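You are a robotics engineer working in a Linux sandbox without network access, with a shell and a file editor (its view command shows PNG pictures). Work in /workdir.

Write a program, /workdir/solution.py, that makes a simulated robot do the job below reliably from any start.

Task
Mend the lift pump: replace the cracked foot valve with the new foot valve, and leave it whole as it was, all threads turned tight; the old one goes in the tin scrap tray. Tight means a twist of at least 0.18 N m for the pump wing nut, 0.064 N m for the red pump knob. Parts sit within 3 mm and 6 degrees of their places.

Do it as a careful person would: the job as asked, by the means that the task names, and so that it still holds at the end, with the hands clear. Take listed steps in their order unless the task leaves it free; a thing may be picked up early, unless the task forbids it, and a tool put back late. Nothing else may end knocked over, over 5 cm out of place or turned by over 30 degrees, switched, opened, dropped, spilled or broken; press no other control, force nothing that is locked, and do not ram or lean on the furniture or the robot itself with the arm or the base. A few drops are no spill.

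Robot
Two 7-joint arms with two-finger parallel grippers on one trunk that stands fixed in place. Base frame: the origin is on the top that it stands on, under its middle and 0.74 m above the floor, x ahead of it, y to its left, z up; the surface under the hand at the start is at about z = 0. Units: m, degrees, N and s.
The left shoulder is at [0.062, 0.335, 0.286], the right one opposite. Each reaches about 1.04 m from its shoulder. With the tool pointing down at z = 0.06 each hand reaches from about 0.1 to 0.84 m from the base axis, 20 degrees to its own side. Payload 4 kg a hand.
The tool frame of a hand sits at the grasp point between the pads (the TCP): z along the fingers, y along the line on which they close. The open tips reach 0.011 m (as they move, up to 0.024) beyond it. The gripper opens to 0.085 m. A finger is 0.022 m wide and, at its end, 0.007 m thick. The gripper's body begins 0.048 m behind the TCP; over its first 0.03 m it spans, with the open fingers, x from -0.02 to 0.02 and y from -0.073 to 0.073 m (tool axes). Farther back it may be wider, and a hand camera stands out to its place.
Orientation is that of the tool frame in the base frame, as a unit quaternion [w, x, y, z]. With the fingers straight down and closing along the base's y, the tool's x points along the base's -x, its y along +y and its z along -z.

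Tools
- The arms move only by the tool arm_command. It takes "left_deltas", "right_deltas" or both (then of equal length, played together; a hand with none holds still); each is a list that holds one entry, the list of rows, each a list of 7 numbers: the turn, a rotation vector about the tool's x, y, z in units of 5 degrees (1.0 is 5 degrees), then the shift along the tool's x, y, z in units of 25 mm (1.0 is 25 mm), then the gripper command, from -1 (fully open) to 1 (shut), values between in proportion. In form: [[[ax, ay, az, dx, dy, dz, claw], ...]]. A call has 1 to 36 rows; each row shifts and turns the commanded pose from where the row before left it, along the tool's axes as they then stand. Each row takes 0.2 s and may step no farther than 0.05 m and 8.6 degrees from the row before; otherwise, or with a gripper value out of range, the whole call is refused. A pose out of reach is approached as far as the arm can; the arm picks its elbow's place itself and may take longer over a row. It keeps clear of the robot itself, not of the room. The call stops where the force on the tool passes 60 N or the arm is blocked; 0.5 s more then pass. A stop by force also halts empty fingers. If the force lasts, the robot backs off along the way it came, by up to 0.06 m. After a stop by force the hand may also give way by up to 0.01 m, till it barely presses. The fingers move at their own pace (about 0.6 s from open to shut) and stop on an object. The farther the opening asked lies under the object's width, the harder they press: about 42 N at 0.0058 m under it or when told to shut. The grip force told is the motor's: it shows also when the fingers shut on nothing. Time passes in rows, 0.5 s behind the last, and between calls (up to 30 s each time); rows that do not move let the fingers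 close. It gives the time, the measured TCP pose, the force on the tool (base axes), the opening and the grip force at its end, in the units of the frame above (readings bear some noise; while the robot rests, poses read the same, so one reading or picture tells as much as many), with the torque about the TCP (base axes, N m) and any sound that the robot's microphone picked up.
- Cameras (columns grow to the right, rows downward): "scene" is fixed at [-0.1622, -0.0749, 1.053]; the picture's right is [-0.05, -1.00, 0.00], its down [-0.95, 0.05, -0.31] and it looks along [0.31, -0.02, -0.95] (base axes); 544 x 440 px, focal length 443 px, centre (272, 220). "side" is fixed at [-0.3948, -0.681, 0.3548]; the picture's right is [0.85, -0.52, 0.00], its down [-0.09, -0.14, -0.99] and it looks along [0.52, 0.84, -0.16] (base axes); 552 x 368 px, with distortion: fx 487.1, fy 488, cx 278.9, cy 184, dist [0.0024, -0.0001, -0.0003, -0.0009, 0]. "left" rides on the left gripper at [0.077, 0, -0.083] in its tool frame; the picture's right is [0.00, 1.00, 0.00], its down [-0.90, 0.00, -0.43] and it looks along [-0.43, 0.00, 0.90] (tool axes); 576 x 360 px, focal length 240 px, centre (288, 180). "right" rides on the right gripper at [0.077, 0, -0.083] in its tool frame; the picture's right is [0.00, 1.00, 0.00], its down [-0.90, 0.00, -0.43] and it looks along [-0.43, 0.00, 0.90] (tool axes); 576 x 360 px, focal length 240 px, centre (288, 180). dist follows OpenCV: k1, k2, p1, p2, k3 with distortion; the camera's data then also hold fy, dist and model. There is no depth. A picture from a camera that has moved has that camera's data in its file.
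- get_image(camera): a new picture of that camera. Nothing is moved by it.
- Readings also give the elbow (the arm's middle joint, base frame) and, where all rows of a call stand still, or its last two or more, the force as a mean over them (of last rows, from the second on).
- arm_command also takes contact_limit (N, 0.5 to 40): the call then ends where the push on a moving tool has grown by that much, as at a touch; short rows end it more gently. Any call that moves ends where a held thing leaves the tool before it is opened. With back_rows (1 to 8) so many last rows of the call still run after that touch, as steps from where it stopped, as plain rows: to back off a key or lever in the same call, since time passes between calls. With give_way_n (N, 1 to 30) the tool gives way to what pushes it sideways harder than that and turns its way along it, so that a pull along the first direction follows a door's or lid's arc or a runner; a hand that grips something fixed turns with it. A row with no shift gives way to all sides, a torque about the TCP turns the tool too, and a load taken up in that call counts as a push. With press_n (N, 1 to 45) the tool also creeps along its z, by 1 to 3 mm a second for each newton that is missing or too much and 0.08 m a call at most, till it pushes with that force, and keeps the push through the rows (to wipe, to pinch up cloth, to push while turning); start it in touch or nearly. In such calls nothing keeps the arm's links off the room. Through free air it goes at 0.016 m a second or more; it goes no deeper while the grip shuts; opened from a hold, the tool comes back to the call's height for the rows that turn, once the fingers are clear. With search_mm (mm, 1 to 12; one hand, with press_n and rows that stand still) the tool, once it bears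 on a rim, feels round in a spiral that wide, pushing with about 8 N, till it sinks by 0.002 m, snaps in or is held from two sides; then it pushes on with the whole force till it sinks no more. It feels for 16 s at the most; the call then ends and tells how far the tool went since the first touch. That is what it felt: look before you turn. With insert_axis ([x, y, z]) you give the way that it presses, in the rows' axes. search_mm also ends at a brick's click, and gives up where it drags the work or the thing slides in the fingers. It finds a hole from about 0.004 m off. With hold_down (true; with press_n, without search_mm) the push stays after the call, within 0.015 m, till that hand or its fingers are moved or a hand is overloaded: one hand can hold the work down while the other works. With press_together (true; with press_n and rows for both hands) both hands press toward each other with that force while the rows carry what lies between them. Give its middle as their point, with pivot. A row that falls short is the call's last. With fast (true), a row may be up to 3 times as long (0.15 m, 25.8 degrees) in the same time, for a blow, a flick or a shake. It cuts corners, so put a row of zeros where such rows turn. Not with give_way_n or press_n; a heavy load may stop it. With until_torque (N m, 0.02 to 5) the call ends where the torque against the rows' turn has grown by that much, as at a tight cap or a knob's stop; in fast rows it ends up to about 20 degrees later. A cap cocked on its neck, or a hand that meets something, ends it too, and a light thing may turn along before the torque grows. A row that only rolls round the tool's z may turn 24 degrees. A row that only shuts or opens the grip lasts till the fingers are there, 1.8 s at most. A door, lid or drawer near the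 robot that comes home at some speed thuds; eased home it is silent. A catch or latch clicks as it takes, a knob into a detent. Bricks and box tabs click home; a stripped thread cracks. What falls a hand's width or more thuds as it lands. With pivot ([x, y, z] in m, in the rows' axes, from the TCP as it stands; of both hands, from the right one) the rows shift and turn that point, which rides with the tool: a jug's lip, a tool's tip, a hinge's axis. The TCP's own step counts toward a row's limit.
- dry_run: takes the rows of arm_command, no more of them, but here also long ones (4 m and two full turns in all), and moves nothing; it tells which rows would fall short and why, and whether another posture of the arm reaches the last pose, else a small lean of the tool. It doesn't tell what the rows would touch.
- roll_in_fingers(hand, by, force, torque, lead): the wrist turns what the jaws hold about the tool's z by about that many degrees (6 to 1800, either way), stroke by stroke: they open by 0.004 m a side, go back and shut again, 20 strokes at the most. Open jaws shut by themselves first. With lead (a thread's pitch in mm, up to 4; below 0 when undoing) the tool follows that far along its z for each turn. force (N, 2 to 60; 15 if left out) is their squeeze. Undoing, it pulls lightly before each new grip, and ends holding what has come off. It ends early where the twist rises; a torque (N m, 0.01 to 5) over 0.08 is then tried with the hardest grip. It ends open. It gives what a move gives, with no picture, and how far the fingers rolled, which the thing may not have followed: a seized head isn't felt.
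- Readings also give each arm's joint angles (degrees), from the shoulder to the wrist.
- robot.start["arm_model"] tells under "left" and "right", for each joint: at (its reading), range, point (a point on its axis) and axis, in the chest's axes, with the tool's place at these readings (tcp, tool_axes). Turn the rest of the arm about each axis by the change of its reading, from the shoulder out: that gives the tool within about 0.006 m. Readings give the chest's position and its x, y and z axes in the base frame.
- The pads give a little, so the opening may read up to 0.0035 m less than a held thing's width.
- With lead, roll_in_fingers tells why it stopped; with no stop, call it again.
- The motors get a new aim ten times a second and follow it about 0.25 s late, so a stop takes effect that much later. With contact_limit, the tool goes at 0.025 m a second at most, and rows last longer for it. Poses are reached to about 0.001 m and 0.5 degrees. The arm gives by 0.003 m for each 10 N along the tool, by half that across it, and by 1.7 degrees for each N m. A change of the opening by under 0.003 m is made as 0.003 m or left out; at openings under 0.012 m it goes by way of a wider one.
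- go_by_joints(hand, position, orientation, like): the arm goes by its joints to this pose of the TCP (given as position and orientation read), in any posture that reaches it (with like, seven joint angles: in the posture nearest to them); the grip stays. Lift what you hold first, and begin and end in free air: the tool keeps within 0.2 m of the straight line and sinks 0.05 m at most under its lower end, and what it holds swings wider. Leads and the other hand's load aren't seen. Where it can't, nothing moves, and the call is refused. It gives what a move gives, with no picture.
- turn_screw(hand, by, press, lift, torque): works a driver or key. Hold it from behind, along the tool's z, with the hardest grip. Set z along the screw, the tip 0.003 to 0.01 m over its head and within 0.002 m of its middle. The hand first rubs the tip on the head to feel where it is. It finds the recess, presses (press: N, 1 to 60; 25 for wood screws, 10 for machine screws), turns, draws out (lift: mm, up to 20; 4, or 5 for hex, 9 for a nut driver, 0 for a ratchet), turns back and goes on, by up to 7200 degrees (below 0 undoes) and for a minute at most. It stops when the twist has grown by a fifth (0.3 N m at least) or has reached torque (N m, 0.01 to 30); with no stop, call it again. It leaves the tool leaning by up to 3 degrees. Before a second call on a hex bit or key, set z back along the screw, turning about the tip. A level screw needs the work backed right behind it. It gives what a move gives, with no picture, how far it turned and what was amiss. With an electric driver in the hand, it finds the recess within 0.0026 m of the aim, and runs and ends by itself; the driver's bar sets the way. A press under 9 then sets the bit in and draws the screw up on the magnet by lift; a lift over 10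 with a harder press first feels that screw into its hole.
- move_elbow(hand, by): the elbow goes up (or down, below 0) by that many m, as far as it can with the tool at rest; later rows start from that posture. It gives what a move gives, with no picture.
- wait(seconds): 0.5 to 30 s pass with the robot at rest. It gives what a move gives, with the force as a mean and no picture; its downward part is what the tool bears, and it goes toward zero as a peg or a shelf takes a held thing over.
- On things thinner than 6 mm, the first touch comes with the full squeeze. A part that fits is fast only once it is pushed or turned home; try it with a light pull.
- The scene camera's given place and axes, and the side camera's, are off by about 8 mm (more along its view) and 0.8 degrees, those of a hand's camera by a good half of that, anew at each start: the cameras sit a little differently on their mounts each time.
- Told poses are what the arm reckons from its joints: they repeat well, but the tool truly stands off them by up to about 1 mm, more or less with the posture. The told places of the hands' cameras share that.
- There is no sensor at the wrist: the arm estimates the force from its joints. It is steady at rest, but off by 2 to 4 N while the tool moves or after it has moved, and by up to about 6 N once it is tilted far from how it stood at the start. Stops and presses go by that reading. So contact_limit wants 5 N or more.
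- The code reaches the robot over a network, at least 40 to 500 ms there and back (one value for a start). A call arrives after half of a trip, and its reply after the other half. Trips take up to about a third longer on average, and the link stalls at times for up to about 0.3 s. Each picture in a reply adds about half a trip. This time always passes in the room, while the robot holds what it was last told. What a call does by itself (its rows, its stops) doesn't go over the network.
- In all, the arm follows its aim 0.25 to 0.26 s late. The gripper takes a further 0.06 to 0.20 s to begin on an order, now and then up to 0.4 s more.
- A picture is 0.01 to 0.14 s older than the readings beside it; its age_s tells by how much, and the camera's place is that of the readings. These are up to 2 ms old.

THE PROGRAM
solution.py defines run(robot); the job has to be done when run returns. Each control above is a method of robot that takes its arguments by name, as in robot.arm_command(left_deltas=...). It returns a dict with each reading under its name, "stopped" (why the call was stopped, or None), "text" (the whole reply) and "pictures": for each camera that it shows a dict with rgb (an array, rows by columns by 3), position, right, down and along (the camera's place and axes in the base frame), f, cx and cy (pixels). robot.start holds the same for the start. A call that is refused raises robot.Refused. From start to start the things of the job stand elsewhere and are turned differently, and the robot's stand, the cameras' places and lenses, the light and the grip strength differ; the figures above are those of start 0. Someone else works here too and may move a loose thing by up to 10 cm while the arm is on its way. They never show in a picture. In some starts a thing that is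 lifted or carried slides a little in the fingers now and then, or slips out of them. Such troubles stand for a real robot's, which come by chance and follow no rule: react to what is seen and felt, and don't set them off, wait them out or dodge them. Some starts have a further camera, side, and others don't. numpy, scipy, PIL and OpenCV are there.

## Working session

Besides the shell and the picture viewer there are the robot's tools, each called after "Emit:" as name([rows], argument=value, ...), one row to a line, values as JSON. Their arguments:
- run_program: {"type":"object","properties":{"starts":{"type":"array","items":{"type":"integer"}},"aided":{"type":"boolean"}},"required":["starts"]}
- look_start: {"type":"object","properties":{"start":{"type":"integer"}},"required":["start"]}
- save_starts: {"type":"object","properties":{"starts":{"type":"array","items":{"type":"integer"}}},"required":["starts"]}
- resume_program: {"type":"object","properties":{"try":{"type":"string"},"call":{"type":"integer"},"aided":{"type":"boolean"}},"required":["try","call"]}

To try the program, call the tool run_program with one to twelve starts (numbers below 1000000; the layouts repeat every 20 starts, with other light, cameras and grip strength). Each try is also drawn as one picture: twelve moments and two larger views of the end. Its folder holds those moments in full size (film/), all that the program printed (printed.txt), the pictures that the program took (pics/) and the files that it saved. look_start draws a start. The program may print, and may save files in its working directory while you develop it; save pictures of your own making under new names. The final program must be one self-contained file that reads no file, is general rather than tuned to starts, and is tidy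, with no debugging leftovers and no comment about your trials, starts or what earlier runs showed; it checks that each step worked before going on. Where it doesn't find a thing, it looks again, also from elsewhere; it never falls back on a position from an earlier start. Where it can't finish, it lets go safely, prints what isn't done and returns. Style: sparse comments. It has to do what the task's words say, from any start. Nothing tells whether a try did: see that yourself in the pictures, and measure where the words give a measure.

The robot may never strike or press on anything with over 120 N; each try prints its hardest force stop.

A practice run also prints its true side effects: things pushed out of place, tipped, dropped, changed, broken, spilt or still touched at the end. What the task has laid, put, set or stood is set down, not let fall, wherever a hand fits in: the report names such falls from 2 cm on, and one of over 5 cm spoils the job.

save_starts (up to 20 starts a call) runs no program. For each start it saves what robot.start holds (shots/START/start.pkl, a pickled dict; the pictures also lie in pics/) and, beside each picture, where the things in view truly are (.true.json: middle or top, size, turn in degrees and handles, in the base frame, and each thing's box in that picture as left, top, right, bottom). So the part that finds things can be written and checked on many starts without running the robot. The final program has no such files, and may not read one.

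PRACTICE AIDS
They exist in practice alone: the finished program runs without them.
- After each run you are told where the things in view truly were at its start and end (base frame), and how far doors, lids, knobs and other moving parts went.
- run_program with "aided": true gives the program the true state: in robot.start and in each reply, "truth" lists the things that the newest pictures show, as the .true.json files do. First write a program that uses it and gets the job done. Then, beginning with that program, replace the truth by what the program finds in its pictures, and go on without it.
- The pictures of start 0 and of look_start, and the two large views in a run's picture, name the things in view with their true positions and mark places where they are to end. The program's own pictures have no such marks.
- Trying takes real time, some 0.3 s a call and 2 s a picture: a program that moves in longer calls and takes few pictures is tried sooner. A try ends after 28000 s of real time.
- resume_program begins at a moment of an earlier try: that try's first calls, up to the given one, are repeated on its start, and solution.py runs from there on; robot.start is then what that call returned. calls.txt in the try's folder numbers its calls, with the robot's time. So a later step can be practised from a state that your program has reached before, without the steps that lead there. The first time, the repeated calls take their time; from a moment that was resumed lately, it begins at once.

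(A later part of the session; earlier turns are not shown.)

```bash
cd /workdir; ls; wc -l src/*; cat build.py
```

```text
base.py
build.py
col.py
dbg.py
dims.pkl
dims.py
dv.py
e1.py
e2.py
e3.py
ed.py
ev.py
ev2.py
geo.py
hook_phase.py
hook_shoot.py
hook_tight.py
hook_topple.py
knob.py
knob2.py
lay.py
lay2.py
lg.sh
lib0.py
mock.py
mockdev.py
mont.py
old
pics
runs
sh.py
shotlib.py
shots
solution.py
src
start0
summ.py
t1.py
t10.py
t11.py
t12.py
t13.py
t14.py
t15.py
t16.py
t17.py
t18.py
t19.py
t2.py
t3.py
t4.py
t5.py
t6.py
t7.py
t8.py
t9.py
v
vis.py
  207 src/a_base.py
  252 src/b_parts.py
  238 src/c_eyes.py
  128 src/d_room.py
  639 src/e_job.py
  170 src/z_dev.py
 1634 total
"""build.py [final | dev [hookfile] | resume RUN STEP [hookfile]]"""
import sys, pickle, base64
a=sys.argv[1:] or ['final']
src=''.join(open('src/%s.py'%n).read() for n in('a_base','b_parts','c_eyes','d_room','e_job'))
if a[0]!='final':
    for line,call in(("            push, way = -ahead @ arm.force, ahead @ (arm.p - start)\n","            self.felt(nut, push, way, wing)\n"),("            push = heading(nut.yaw + by - 90) @ arm.force\n","            log('   spin %.0f push %.1f' % (by - seat, push))\n")):
        assert line in src; src=src.replace(line,line+call)
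    src+=open('src/z_dev.py').read()
    rest=a[1:]
    if a[0]=='resume':
        k=int(a[2]); n,blob=pickle.load(open('runs/%s/snaps.pkl'%a[1],'rb'))[k]; rest=a[3:]
        st={s+key:v for s in('left','right') for key,v in(('_orientation',[1,0,0,0]),('_position',[0,0,0]),('_wrist_force',[0,0,0]),('_finger_gap',0),('_joint angles',[0]*7),('_elbow',[0,0,0]))}; st['stopped']=None
        src+='\nSNAP = %r\n'%((k,n,base64.b64encode(blob),st),); print('resume at call',n)
    for f in rest: src+='\n'+open(f).read()
open('solution.py','w').write(src); compile(src,'solution.py','exec')
```

```bash
cd /workdir; cat src/e_job.py
```

```text
CLEAR, SURE, LIKELY, FAINT = 0.7, 0.5, 0.28, 0.17
LOOKOUT = 0.32
# The shut fingertips go round a nut at this radius, so many degrees behind the wing that they push.
ORBIT, BEHIND = 0.0235, 38
# N on a wing. The last push bears 11 to 19 mm from the stud, which makes 0.28 to 0.5 N m.
SNUG, PUSH = 6, 26


class Handler:
    """Finds, picks up, carries and sets down the loose parts."""

    def __init__(self, robot, stand, things):
        self.robot, self.stand, self.room = robot, stand, Room(stand, things)
        self.arms = [Arm(robot, 'right'), Arm(robot, 'left')]
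        self.eyes, self.worker, self.active = Eyes(robot, self.room, self.arms), None, None

    def travel(self, arm, p, R, width=None):
        width = arm.width if width is None else width
        why = arm.follow(self.room.route(arm, p, R, width), rehearse=True)
        if why == SHORT:
            high = 0.36 + (arm.load.tips if arm.load else 0)
            arm.go(arm.within_reach(at(arm.aim, high), arm.aim_R))
            arm.swing(arm.within_reach(at(p, high), R), R)
            why = arm.follow(self.room.route(arm, p, R, width), rehearse=True)
        if why:
            raise Retry('the way was blocked: ' + why)
        arm.settle()

    def approach(self, arm, p, R, width):
        if apart(self.use(arm).aim, p) > 0.04 or np.linalg.norm(turn_of(arm.aim_R.T @ R)) > 60:
            self.travel(arm, p, R, width)
        else:
            arm.go(p, R, width)

    def withdraw(self, arm):
        if not arm.folded:
            self.travel(arm, *arm.ready)

    def use(self, arm):
        """Clears the table of the other arm, and has this one's camera calibrated."""
        other = self.arms[arm is self.arms[0]]
        if not other.folded:
            self.withdraw(other)
            other.fold()
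        if arm.folded:
            arm.unfold()
        self.active = arm
        if self.stand.seen and not arm.calibrated:
            arm.calibrated = True
            self.eyes.fit(self.stand, self.circle(arm, self.stand), LEVEL / 5, calibrate=True)
        return arm

    def views_from(self, arm, places, rolls):
        """Views from these places, or from as far above them as is safe; those that the arm can't get to are left out."""
        for p, roll in zip(places, rolls):
            self.use(arm)
            R, blocks = upright(bearing(p - arm.shoulder) + 180 + roll), self.room.blocks()
            p = arm.within_reach(p, R)
            p = p + UP * blocks.rise(p, R, [OPEN])
            if blocks.clearance(p, R, OPEN) > 0.01 and not arm.follow(self.room.route(arm, p, R, OPEN), rehearse=True):
                arm.settle()
                yield self.eyes.look(arm)

    @staticmethod
    def rolls(arm, roll):
        return (roll, 0, -roll) if arm.sign * arm.joints[6] > 0 else (-roll, 0, roll)

    def circle(self, arm, pump):
        """Three views of the pump from different sides, places and heights."""
        top = max([(pump.points[:, 2]).max()] + [points[:, 2].max() for thing in self.room.known() for points in thing.bulk() if apart(thing.p, pump.p) < 0.1])
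        places = [at(pump.p + pump.R[:, 0] * along, top + above) for along, above in ((0.05, 0.09), (0, 0.05), (-0.05, 0.09))]
        views = list(self.views_from(arm, places, self.rolls(arm, 100)))
        if len(views) < 3:
            views += self.views_from(arm, places[::-1], self.rolls(arm, 60))
        if len(views) < 2:
            raise Retry('the hand does not get over the pump')
        return views

    def nearest_arm(self, p):
        return min(self.arms, key=lambda arm: max(abs(apart(p, arm.shoulder) - 0.46), 0.17) + 0.01 * (arm is not self.active))

    def lookouts(self, near):
        """Views to search in: from above that place, from the scene camera, and from places all round."""
        centre = self.stand.p if self.stand.seen else np.array([0.3, 0, 0])
        ring = sorted([centre + 0.25 * heading(a) for a in range(0, 360, 60)], key=lambda p: apart(p, near))
        for place in [near] + [p for p in ring if p[0] > 0.05 and self.room.holds(p, 0.1)]:
            arm = self.nearest_arm(place)
            yield from self.views_from(arm, [at(place, LOOKOUT)] * 3, self.rolls(arm, 120) if place is near else (90, -90))
            if place is near:
                self.withdraw(self.active)
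                yield self.eyes.look()

    def hunt(self, part):
        """Looks for a part that is not where it was, and makes out how it stands or lies."""
        part.seen, decoys = False, []
        for view in self.lookouts(part.p):
            score, guess = self.eyes.search(part, [view], lambda spot: all(apart(spot, p) > 0.025 for p in decoys))
            score, guess = max((score, guess), self.eyes.best([part.at_home(self.stand)], [view]), key=lambda found: found[0])
            if score > LIKELY:
                if self.study(part, guess):
                    return
                decoys.append(guess.p + guess.R @ centre_of(guess.shapes[0][0]))
        raise Failed('the %s is nowhere to be seen' % part.name)

    def study(self, part, guess):
        middle, size = guess.p + guess.R @ centre_of(guess.points), np.linalg.norm(np.ptp(guess.points, axis=0))
        arm = self.nearest_arm(middle)
        views, inward = [], heading(bearing(self.stand.p - middle))
        for offset, roll in (((0, 0, 0.07), 110), ((0.07, 0, 0.1), 70), (0.09 * inward + 0.1 * UP, 110)):
            if len(views) < 2:
                views += self.views_from(arm, [middle + offset + UP * 0.6 * size] * 3, self.rolls(arm, roll))
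        if len(views) < 2:
            return False
        near = [self.eyes.search(part, views[k:] + views[:k], lambda spot: apart(spot, middle) < 0.04 + size / 2 + middle[2])[1] for k in (0, 1)]
        score, found = self.eyes.best([self.eyes.fit(g, views) for g in (guess, *near) if g], views)
        askew_score, askew = self.eyes.best([self.eyes.fit(found, views, FREE)], views)
        if askew_score > score + 0.06 * found.stands and askew.lowest > self.room.surface(middle) - 0.004:
            score, found = askew_score, askew
        if score > (LIKELY if apart(found.p, part.p) < 0.004 else SURE):
            part.pose, part.shapes, part.seen = found.pose, found.shapes, True
        return part.seen

    def examine(self, arm, part):
        """Checks from close above that the part is about where it is thought to be, and corrects its pose."""
        views = [self.eyes.look(arm)]
        guesses = [part.posed(part.p, spun(yaw) @ part.R) for yaw in ((0, 30, 60, 90, -30, -60) if isinstance(part, Nut) and part.stands else (0,))]
        moves = LEVEL * (1, 1, 1, 1, 1, not (isinstance(part, Valve) and part.stands))
        score, found = self.eyes.best([self.eyes.fit(guess, views, moves) for guess in guesses[:1]], views)
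        if score < CLEAR and len(guesses) > 1:
            score, found = self.eyes.best([self.eyes.fit(guess, views, moves) for guess in guesses], views)
        part.seen = score > (LIKELY if apart(found.p, part.p) < 0.004 else CLEAR)
        if part.seen:
            part.pose = found.pose
        return part.seen

    def confirm(self, arm, part):
        if not (part.seen and self.examine(arm, part)):
            self.hunt(part)

    def best(self, arms, poses, width, without=(), liked=None):
        """The most comfortable of these tool poses, with the arm for it."""
        blocks, ranked = self.room.blocks(without), []
        for arm in arms:
            for p, R, cost in poses:
                if arm.reaches(p, R) and arm.reaches(p + UP * 0.05, R):
                    free, roll = blocks.clearance(p, R, width), arm.roll(p, R)
                    if free > -0.005:
                        cost += (tilt(R @ DOWN) / 4 + 100 * max(0.035 - free, 0) + 3000 * max(0.003 - free, 0) + max(abs(roll) - 90, 0) / 20
                                 + abs(roll - arm.joints[6]) / 300 + 5 * (arm is not (liked or self.worker)))
                        ranked.append((cost, len(ranked), arm, p, R))
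        if not ranked:
            raise Failed('no hand gets there')
        return min(ranked)[2:]

    def take(self, part, liked=None):
        """Finds the part, grips it and lifts it clear; returns the arm that holds it."""
        for _ in range(5):
            before, unmoved = part.p, False
            if not part.seen:
                self.hunt(part)
                unmoved = np.linalg.norm(part.p - before) < 0.008
            around = [thing for thing in self.room.things if thing is part or apart(thing.p, part.p) < 0.01 and isinstance(thing, Part)]
            arm, p, R = self.best(self.arms, part.grasps(), part.opening, around, liked)
            self.travel(self.use(arm), p + UP * part.hover, R, part.opening)
            before, before_R = part.pose
            part.seen = self.examine(arm, part) or unmoved
            spin = part.R @ before_R.T
            if part.seen and apart(part.p, before) < 0.006 and np.linalg.norm(turn_of(spin)) < 8:
                self.grip(arm, part, part.p + spin @ (p - before), spin @ R)
                if not self.pull(arm, 0.008):
                    self.release(arm, part.lowest)
                    part.stuck(self.stand)
                    raise Retry('the %s is stuck' % part.name)
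                self.lift(arm)
                if part.tall and not part.stood:
                    self.check_grip(arm)
                return arm
        raise Retry('the %s is never where it seemed' % part.name)

    def grip(self, arm, part, p, R):
        self.approach(arm, p + UP * part.hover, R, part.opening)
        touched = arm.go(p, contact_limit=8) and arm.p[2] > p[2] + 0.003
        if not touched:
            arm.go(width=0)
        least, most = (part.width - 0.004, part.width) if part.stands else (0.008, np.ptp(part.points @ part.R.T @ R[:, 1]))
        if touched or not least < arm.gap < most + 0.004:
            part.seen = False
            raise Retry('the fingers missed the ' + part.name)
        part.held, part.stood, arm.load = (R.T @ (part.p - at(p, arm.p[2])), R.T @ part.R), part.stands, part

    def pull(self, arm, by):
        """Whether the held part comes up under a light pull."""
        z = arm.p[2]
        arm.go(at(arm.aim, z + by))
        if arm.p[2] > z + by / 2:
            return True
        arm.go(at(arm.aim, z))
        return False

    def lift(self, arm):
        if isinstance(arm.load, Plunger) and arm.load.stands:
            arm.load.slide(Plunger.HANGING)
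        why = arm.go(arm.aim + UP * max(self.room.blocks().rise(arm.aim, arm.aim_R, [arm.gap], arm.load), 0.025), step=0.02)
        if why:
            raise Retry('the %s did not come up: %s' % (arm.load.name, why))
        arm.settle()

    def check_grip(self, arm):
        """Corrects how the part sits in the fingers. Its depth along the line of sight can't be told, and is kept."""
        part, view = arm.load, self.eyes.look(arm)
        pads = arm.p + arm.R[:, 2] * (TIP - 0.007)
        across = np.cross(arm.R[:, 1], pads - view.frame()[0])
        moves = np.array([[*across * 0.002 / np.linalg.norm(across), 0, 0, 0], [0, 0, 0, *arm.R[:, 1] * part.play[0]], [0, 0, 0, *part.R[:, 2] * part.play[1]]])
        score, found = self.eyes.best([self.eyes.fit(part, [view], moves, pads)], [view])
        if score < CLEAR and part.tall:
            swung = self.eyes.best([part.swung(pads, arm.R[:, 1] * by) for by in range(-96, 97, 8)], [view])[1]
            score, found = self.eyes.best([found, self.eyes.fit(swung, [view], moves, pads)], [view])
        if score > SURE:
            part.pose, part.shapes, part.held = found.pose, found.shapes, (arm.R.T @ (found.p - arm.p), arm.R.T @ found.R)
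        return view

    def carry(self, arm, poses, above, without=()):
        """Carries the held part to above the handiest of these poses (each with a cost), and returns that pose."""
        part = arm.load
        _, p, R = self.best([arm], [(*part.tool_for(p, R), cost) for p, R, cost in poses], part.opening, without)
        self.travel(arm, p + UP * above, R)
        return part.pose_in(p, R)

    def lower(self, arm, p, R, start, limit=6):
        """Brings the held part down to this pose until it touches; returns how far it stays above it."""
        tool, tool_R = arm.load.tool_for(p, R)
        arm.go(tool + UP * start, tool_R, step=0.02)
        arm.go(tool - UP * 0.005, contact_limit=limit)
        return arm.p[2] - tool[2]

    def release(self, arm, floor):
        """Lets go of a part that bears on that height, and rises clear of it."""
        part, arm.load = arm.load, None
        part.pose, part.held, part.seen = (at(part.p, floor), spun(part.yaw)), None, part.stood and tilt(part.R) < 15
        arm.go(width=max(part.opening, min(arm.gap + 0.018, OPEN)))
        arm.go(arm.aim + UP * part.hover)
        arm.settle()

    def resting(self, part, spot, R):
        return spot - UP * (part.points @ R[2]).min(), R

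    def park(self, arm, taker=None):
        """Stands the held part on a free piece of the table for the next grip, or lays it there if this grip can't right it."""
        part, taker = arm.load, taker or self.worker
        spot, needed = self.room.free_spot(part, [arm, taker]), part.lean_needed(arm.R)
        by_foot = part.tall and np.linalg.norm(arm.p - part.p) < 0.04
        awkward = by_foot or needed > STEEPEST + 30 and apart(part.p, spot) > 0.05
        lean = 0 if awkward and tilt(part.R) < 140 else np.clip(needed, -35, STEEPEST)
        if lean > 35:
            return self.stand_up(arm, lean)
        easy = [yaw for yaw in range(0, 360, 15) if abs(taker.roll(spot, upright(yaw))) < 125]
        ways = [part.posed(*self.resting(part, spot, upright(yaw, lean) @ part.held[1])) for yaw in range(0, 360, 15)]
        p, R = self.carry(arm, [(*way.pose, 0 if any(map(way.handy, easy)) else 5) for way in ways], 0.03)
        self.check_grip(arm)
        self.lower(arm, p, R, 0.028)
        self.release(arm, 0)
        self.confirm(arm, part)

    def stand_up(self, arm, lean):
        """Sets down a part that was gripped lying, with the hand turned out almost level."""
        part = arm.load
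        spot, tool_R = self.room.far_spot(arm, lean)
        p, R = self.resting(part, spot, tool_R @ part.held[1])
        tool, tool_R = part.tool_for(p, R)
        start = at(tool - WRIST * tool_R[:, 2], 0.3 + part.waist / 2), upright(yaw_lean(tool_R @ DOWN)[0])
        self.travel(arm, *start)
        arm.swing(tool + UP * 0.18, tool_R)
        try:
            if isinstance(part, Plunger):
                part.slide(Plunger.HANGING)
            arm.go(tool + UP * 0.04)
            self.check_grip(arm)
            self.lower(arm, p, R, 0.025)
            self.release(arm, 0)
        finally:
            arm.go(tool + UP * 0.18, tool_R)
            arm.swing(*start)
        self.hunt(part)

    def fetch(self, part):
        """Has the working arm hold the part straight, by way of the table if it can't at once."""
        for _ in range(6):
< truncated lines 290-336 >
...3 * arm.sign)
        views = self.circle(self.use(self.worker), rough)
        pump = self.eyes.fit(rough, views, 3 * LEVEL, calibrate=True)
        pump = self.eyes.best([pump, pump.posed(pump.p, pump.R @ spun(180))], views)[1]
        score, pump = self.eyes.best([self.eyes.fit(pump, views, calibrate=True, stages=(120, 260))], views)
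        if score < 0.65:
            raise Retry('the pump is not clearly seen')
        self.eyes.fit(pump, [scene], 0 * LEVEL, calibrate=True)
        self.stand.pose, self.stand.seen, self.worker.calibrated = pump.pose, True, True
        for part in (*fitted, self.old):
            home = part.at_home(self.stand)
            part.pose, part.shapes, part.seen = home.pose, home.shapes, True
        for part in (self.barrel, self.plunger):
            part.grips = {yaw: cost + 6 * (abs(self.worker.roll(pump.p, upright(pump.yaw + yaw))) > 145) for yaw, cost in type(part).grips.items()}
        for nut in self.nuts:
            nut.R = self.eyes.best([nut.posed(nut.p, nut.R @ spun(yaw)) for yaw in range(-90, 90, 10)], views)[1].R
        for thing in (self.leaflet, self.new):
            standing = thing.posed(*thing.pose)
            standing.rests = [(0, 0)]
            found = self.first_sight([scene, *views], lambda view: self.eyes.search(standing, [view]), LIKELY)
            thing.pose, thing.seen = (found or self.stand).pose, bool(found)
        if not self.new.seen:
            self.hunt(self.new)
        self.find_tray([scene, *views])

    def find_tray(self, views=()):
        near, self.tray.seen = self.tray.p if self.tray.seen else self.stand.p, False
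        for view in chain(views, self.lookouts(near)):
            score, rough = self.eyes.tray(view, self.stand.p, 0.45)
            if score > FAINT:
                inward = heading(bearing(self.stand.p - rough[0]))
                places = [at(rough[0] + inward * by, 0.18) for by in (0, 0, 0.05, 0.05, 0.05, 0.1)]
                close = islice(self.views_from(self.active, places, (0, 70, -70, 110, 0, -110)), 2)
                pose = self.first_sight(close, lambda view: self.eyes.tray(view, rough[0], 0.04), LIKELY)
                if pose:
                    self.tray.pose, self.tray.seen = pose, True
                    return
        raise Failed('the scrap tray is nowhere to be seen')

    def facing(self, nut):
        """The handier of the two tool headings along the line of the studs."""
        return min((self.stand.yaw, self.stand.yaw + 180), key=lambda yaw: abs(self.worker.roll(self.home(nut), upright(yaw))))

    def look_at(self, nut):
        """Makes sure that the nut is on its stud, and sees how its wings stand."""
        arm = self.worker
        arm.go(nut.p + UP * (nut.tips + TIP + 0.03), upright(self.facing(nut) - 45), nut.opening)
        arm.settle()
        self.confirm(arm, nut)
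        if apart(nut.p, self.home(nut)) > 0.004 or nut.p[2] < COVER_Z - 0.01:
            nut.undone = None
            raise Retry('the %s is not on its stud' % nut.name)
        nut.pose = at((nut.p + self.home(nut)) / 2, COVER_Z + PITCH * nut.undone / 360), spun(nut.yaw)

    def reach_in(self, nut, p, R):
        arm = self.worker
        self.approach(arm, at(p, 0.215), R, 0.0)
        arm.go(p + UP * 0.016)
        if arm.go(p, contact_limit=8) and arm.p[2] > p[2] + 0.003:
            arm.go(at(p, 0.21))
            self.look_at(nut)
            raise Retry('the fingers landed on a wing')

    def finger(self, nut, sense):
        """Sets the shut fingertips down between the wings. Returns their stop for each further turn of the nut."""
        stud, wings, undone = self.home(nut), nut.yaw + 180, nut.undone
        R = turn(12 * heading(bearing(stud - self.stand.p) + 90)) @ upright(self.facing(nut))

        def stop(by):
            tips = stud + ORBIT * heading(wings + by - BEHIND * sense) + UP * (0.009 + PITCH * np.clip(undone + by, 0, THREAD) / 360)
            return tips - TIP * R[:, 2], R, 0.0

        self.reach_in(nut, stop((BEHIND - 90) * sense)[0], R)
        return stop

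    def turned_by(self, nut, by):
        nut.undone = np.clip(nut.undone + by, 0, THREAD)
        nut.pose = self.home(nut) + UP * PITCH * nut.undone / 360, spun(nut.yaw + by)

    def unscrew(self, nut):
        """Spins the nut almost off with the fingertips; the last part turn is made with its hub in the grip."""
        arm, yaw = self.use(self.worker), self.facing(nut)
        for _ in range(14):
            by = max(THREAD - 20 - nut.undone, 200)
            by -= (nut.yaw + by - yaw + 45) % 180
            stop = self.finger(nut, 1)
            run = np.linspace(BEHIND - 90, by, int(by / 22) + 4)[1:]
            arm.follow([stop(a) for a in run])
            self.turned_by(nut, max(run[arm.rows_done - 1], 0))
            arm.go(arm.aim + UP * 0.025)
            self.look_at(nut)
            wings = wrap(nut.yaw - yaw, 180)
            if -62 < wings < 0:
                self.grip(arm, nut, nut.p + UP * (nut.tips + TIP), upright(yaw + wings))
                arm.go(R=upright(yaw + 42))
                if self.pull(arm, 0.004):
                    nut.undone = None
                    self.lift(arm)
                    return arm
                self.release(arm, nut.p[2])
        raise Failed('the %s does not come off' % nut.name)

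    def take_off(self, part):
        self.park(self.unscrew(part) if getattr(part, 'undone', None) is not None else self.take(part))

    def scrap(self):
        old, tray = self.old, self.tray
        tools = [upright(yaw, lean) for yaw in range(0, 360, 15) for lean in (0, 10, -10, 20, -20)]
        if not old.seen:
            self.hunt(old)
        if not tray.seen or tray.holds(old):
            self.find_tray()
        if tray.holds(old):
            return
        carrier = self.best(self.arms, [(at(tray.p, 0.012) - TIP * R[:, 2], R, 0) for R in tools], old.opening, [tray])[0]
        arm = self.take(old, carrier)
        if arm is not carrier:
            self.park(arm, carrier)
            arm = self.take(old, carrier)
        for _ in range(3):
            p, R = self.carry(arm, [(*self.resting(old, at(tray.p, TRAY_FLOOR), R @ old.held[1]), 0) for R in tools], 0.1, [tray])
            score, pose = self.eyes.tray(self.check_grip(arm), tray.p, 0.13)
            if score < LIKELY:
                break
            tray.pose = pose
            if apart(tray.p, p) < 0.02:
                if self.lower(arm, at(tray.p, p[2]), R, 0.04) > 0.009:
                    break
                return self.release(arm, TRAY_FLOOR)
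        tray.seen = False
        raise Retry('the cracked valve is not in the tray')

    def insert(self, arm, p, R, start, slack=0.0015):
        """Lowers the held part into its place, and feels for that if it catches on a rim."""
        if self.lower(arm, p, R, start) < slack:
            return True
        for search in [{}] * arm.load.tall + [{'search_mm': 4}]:
            felt = arm.follow([(arm.aim, arm.aim_R, arm.width)] * 3, press_n=8, **search) or ''
            if 'it sank' in felt or arm.load.p[2] < p[2] + slack:
                return True
        return False

    def seat(self, part):
        """Puts the new valve or the barrel on the pump's plate."""
        arm, home = self.fetch(part), self.home(part)
        if part is self.new:
            turns, above = [spun(self.stand.yaw + yaw - arm.yaw + part.yaw) for yaw in range(45, 360, 90)], 0.014
        else:
            turns, above = [self.stand.R], 0.032
        p, R = self.carry(arm, [(home, R, 0) for R in turns], above + 0.012, [self.new])
        self.check_grip(arm)
        if not self.insert(arm, p, R, above) or part.p[2] > SEAT_Z + 0.007:
            raise Retry('the %s does not go home' % part.name)
        self.release(arm, SEAT_Z)
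        self.confirm(arm, part)
        if np.linalg.norm(part.p - home) > 0.003 or not part.stands or (part is self.barrel and abs(wrap(part.yaw - self.stand.yaw)) > 3.5):
            raise Retry('the %s is not in its place' % part.name)

    def cover_is_down(self, arm):
        p, views = at(self.stand.p, self.plunger.p[2]), [self.eyes.look(arm)]
        states = [self.plunger.posed(p, self.stand.R).slide(COVER_Z + high - p[2], slant) for high, slant in ((0, 0), (0.018, 0), (0.009, 9), (0.009, -9))]
        score, found = self.eyes.best(states, views)
        return score > SURE and found is states[0]

    def press_cover(self, nut):
        """Presses on the cover on both sides of this nut's stud, where it may be cocked; returns whether it lies home there."""
        arm, p = self.use(self.worker), self.home(nut) + UP * TIP
        self.travel(arm, p + UP * 0.03, upright(self.facing(nut)), 0.02)
        for limit in (10, 20, 35):
            arm.go(p - UP * 0.006, contact_limit=limit)
            down = arm.p[2] < p[2] + 0.002
            if down:
                break
        arm.go(p + UP * 0.03)
        return down

    def close(self):
        """Leads the piston into the barrel and the cover over the studs."""
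        plunger, home = self.plunger, self.home(self.plunger)
        arm = self.fetch(plunger)
        _, R = self.carry(arm, [(home, self.stand.R, 0), (home, self.stand.R @ spun(180), 30)], 0.088, [self.barrel, self.new])
        self.check_grip(arm)
        for nudge in (0, 0, 1.2, -1.2, 2.4, -2.4):
            if not self.insert(arm, at(home, 0.085), R @ spun(nudge), max(plunger.p[2] - 0.095, 0.03), 0.003) or plunger.p[2] > 0.115:
                break
            if plunger.p[2] > 0.088:
                self.lower(arm, at(home, 0.085), R @ spun(nudge), plunger.p[2] - 0.085, 10)
            if self.cover_is_down(arm):
                if self.lower(arm, home, plunger.R, 0.014, 10) > 0.008:
                    break
                plunger.slide(Plunger.FITTED)
                self.release(arm, PISTON_Z)
                self.confirm(arm, plunger)
                square = apart(plunger.p, home) < 0.003 and abs(wrap(plunger.yaw - self.stand.yaw, 180)) < 3
                if square and all(self.press_cover(nut) for nut in self.nuts):
                    return
                break
            arm.go(arm.aim + UP * (0.116 - plunger.p[2]), step=0.02)
            self.check_grip(arm)
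        raise Retry('the cover does not go home')

    def start_thread(self, nut):
        arm, yaw, p = self.fetch(nut), self.facing(nut), self.home(nut) + UP * PITCH * THREAD / 360
        R = spun(yaw + 28 - arm.yaw + nut.yaw)
        self.travel(arm, *nut.tool_for(p + UP * 0.024, R))
        for _ in range(2):
            self.check_grip(arm)
            if self.insert(arm, p, R, 0.01, 0.001):
                tool, tool_R = nut.tool_for(nut.p - UP * 0.0005, spun(-70) @ nut.R)
                arm.go(arm.aim + tool - arm.p, tool_R)
                if not self.pull(arm, 0.004):
                    nut.undone = THREAD - 70
                    self.release(arm, p[2])
                    return self.look_at(nut)
            arm.go(arm.aim + UP * 0.02)
            arm.go(R=nut.tool_for(p, R)[1])
        raise Retry('the %s does not take the thread' % nut.name)

    def spin_down(self, nut):
        """Spins the nut down with the fingertips; returns whether it came to bear."""
        arm, seat, stop = self.worker, -nut.undone, self.finger(nut, -1)
        by, push = 90 - BEHIND, 0
        while push < SNUG and by > seat - 400:
            run = np.arange(by, seat + 100, -22.5)[1:]
            if len(run):
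                arm.follow([stop(a) for a in run], contact_limit=14)
                by = run[arm.rows_done - 1]
            else:
                by -= 20
                arm.follow([stop(by)] * 2, lag=0.035)
            push = heading(nut.yaw + by - 90) @ arm.force
        arm.follow([stop(by + 20), stop(by + 45), (stop(by + 45)[0] + UP * 0.025, arm.aim_R, 0.0)])
        self.turned_by(nut, by + 10)
        self.look_at(nut)
        return push >= SNUG

    def push_wing(self, nut):
        """Pushes square on the outer half of a wing; returns whether it bore the whole push without turning away."""
        arm, facing, outward = self.worker, self.facing(nut), bearing(self.home(nut) - self.stand.p)
        wing = outward - 30 + wrap(nut.yaw - 18 - outward + 30, 180)
        ahead, R = heading(wing - 90), upright(facing + wrap(wing - facing, 90))
        start = self.home(nut) + 0.022 * heading(wing) - 0.025 * ahead + UP * (0.009 + TIP)
        self.reach_in(nut, start, R)
        push = way = 0
        while push < PUSH and way < 0.021 and ahead @ (arm.aim - start) < 0.05:
            if arm.follow([(arm.aim + ahead * np.clip((PUSH + 3 - push) / 3000, 0.0015, 0.005), R, 0.0)] * 2, lag=0.035):
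                break
            push, way = -ahead @ arm.force, ahead @ (arm.p - start)
        back = arm.p - 0.003 * ahead
        arm.follow([(back, R, 0.0), (back, R, 0.0), (back + UP * 0.025, R, 0.0)], step=0.02)
        self.turned_by(nut, -18)
        self.look_at(nut)
        return push >= PUSH and way < 0.021

    def fasten(self, nut):
        if nut.undone is None:
            self.start_thread(nut)
        self.use(self.worker)
        for _ in range(4):
            if not self.spin_down(nut):
                break
            if self.push_wing(nut):
                if nut.undone < 200:
                    return
                break
        self.take_off(nut)
        raise Retry('the %s did not come tight on the cover' % nut.name)

    def attempt(self, step, *args):
        for tried in range(8):
            try:
                if tried:
                    self.recover()
                return step(*args)
            except (Retry, self.robot.Refused) as why:
                print('Trying again:', why)
        raise Failed('it went wrong too often')

    def give_up(self):
        for step, *args in [(self.recover,)] * 2 + [(self.withdraw, arm) for arm in self.arms]:
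            try:
                step(*args)
            except (Failed, self.robot.Refused) as why:
                print('While letting go:', why)

    def run(self):
        steps = [('find the pump, the new valve and the tray', self.survey),
                 *[('take off the ' + part.name, self.take_off, part) for part in (*self.nuts, self.plunger, self.barrel)],
                 ('put the cracked valve in the tray', self.scrap),
                 *[('put in the ' + part.name, self.seat, part) for part in (self.new, self.barrel)],
                 ('put on the plunger and cover', self.close),
                 *[('tighten the ' + nut.name, self.fasten, nut) for nut in self.nuts],
                 ('take the hand away', lambda: self.withdraw(self.active))]
        for k, (_, *step) in enumerate(steps):
            try:
                self.attempt(*step)
            except Failed as why:
                print('Stopped, as %s. Not done: %s.' % (why, '; '.join(name for name, *_ in steps[k:])))
                return self.give_up()
        print('The pump is mended.')


def run(robot):
    Job(robot).run()
```

```bash
cd /workdir; sed -n 285,340p src/e_job.py
```

```text
        self.hunt(part)

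    def fetch(self, part):
        """Has the working arm hold the part straight, by way of the table if it can't at once."""
        for _ in range(6):
            arm = self.take(part)
            if arm is self.worker and part.stood and part.handy(arm.yaw) and tilt(arm.aim_R @ DOWN) < 5.5:
                return arm
            self.park(arm)
        raise Failed('the %s cannot be gripped straight' % part.name)

    def recover(self):
        """After a mishap: sets down what is held, or lets go, and lets things come to rest."""
        arm = self.active
        if arm and arm.load:
            self.lift(arm)
            self.park(arm)
        elif arm:
            arm.go(width=min(arm.gap + 0.012, OPEN))
            arm.go(arm.aim + UP * self.room.blocks().rise(arm.aim, arm.aim_R, [arm.gap]))
            arm.note(self.robot.wait(seconds=1.5))


class Job(Handler):
    def __init__(self, robot):
        self.tray, self.leaflet, self.plunger, self.barrel = Tray(), Leaflet(), Plunger(), Barrel()
        self.nuts = [Nut('first wing nut', STUD), Nut('second wing nut', -STUD)]
        self.old, self.new = Valve('cracked valve', BLACK), Valve('new valve', BRASS)
        super().__init__(robot, Stand(), [self.tray, self.leaflet, self.plunger, self.barrel, *self.nuts, self.old, self.new])

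    def home(self, part):
        return part.at_home(self.stand).p

    def first_sight(self, views, search, least):
        for view in views:
            score, found = search(view)
            if score > least:
                return found
        return None

    def survey(self):
        for arm in self.arms:
            self.withdraw(arm)
        self.stand.pose, self.stand.seen = (np.zeros(3), np.eye(3)), False
        fitted = [self.plunger, self.barrel, *self.nuts]
        pump = Thing('pump', [shape for part in fitted for shape in part.at_home(self.stand).placed()] + self.stand.shapes)
        scene = self.eyes.look()
        rough = (self.first_sight([scene], lambda view: self.eyes.search(pump, [view]), SURE)
                 or self.first_sight(self.lookouts(np.array([0.3, 0, 0])), lambda view: self.eyes.search(pump, [view]), SURE))
        if not rough:
            raise Failed('the pump is nowhere to be seen')
        self.worker = min(self.arms, key=lambda arm: abs(apart(rough.p, arm.shoulder) - 0.45) - 0.03 * arm.sign)
        views = self.circle(self.use(self.worker), rough)
        pump = self.eyes.fit(rough, views, 3 * LEVEL, calibrate=True)
        pump = self.eyes.best([pump, pump.posed(pump.p, pump.R @ spun(180))], views)[1]
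        score, pump = self.eyes.best([self.eyes.fit(pump, views, calibrate=True, stages=(120, 260))], views)
```

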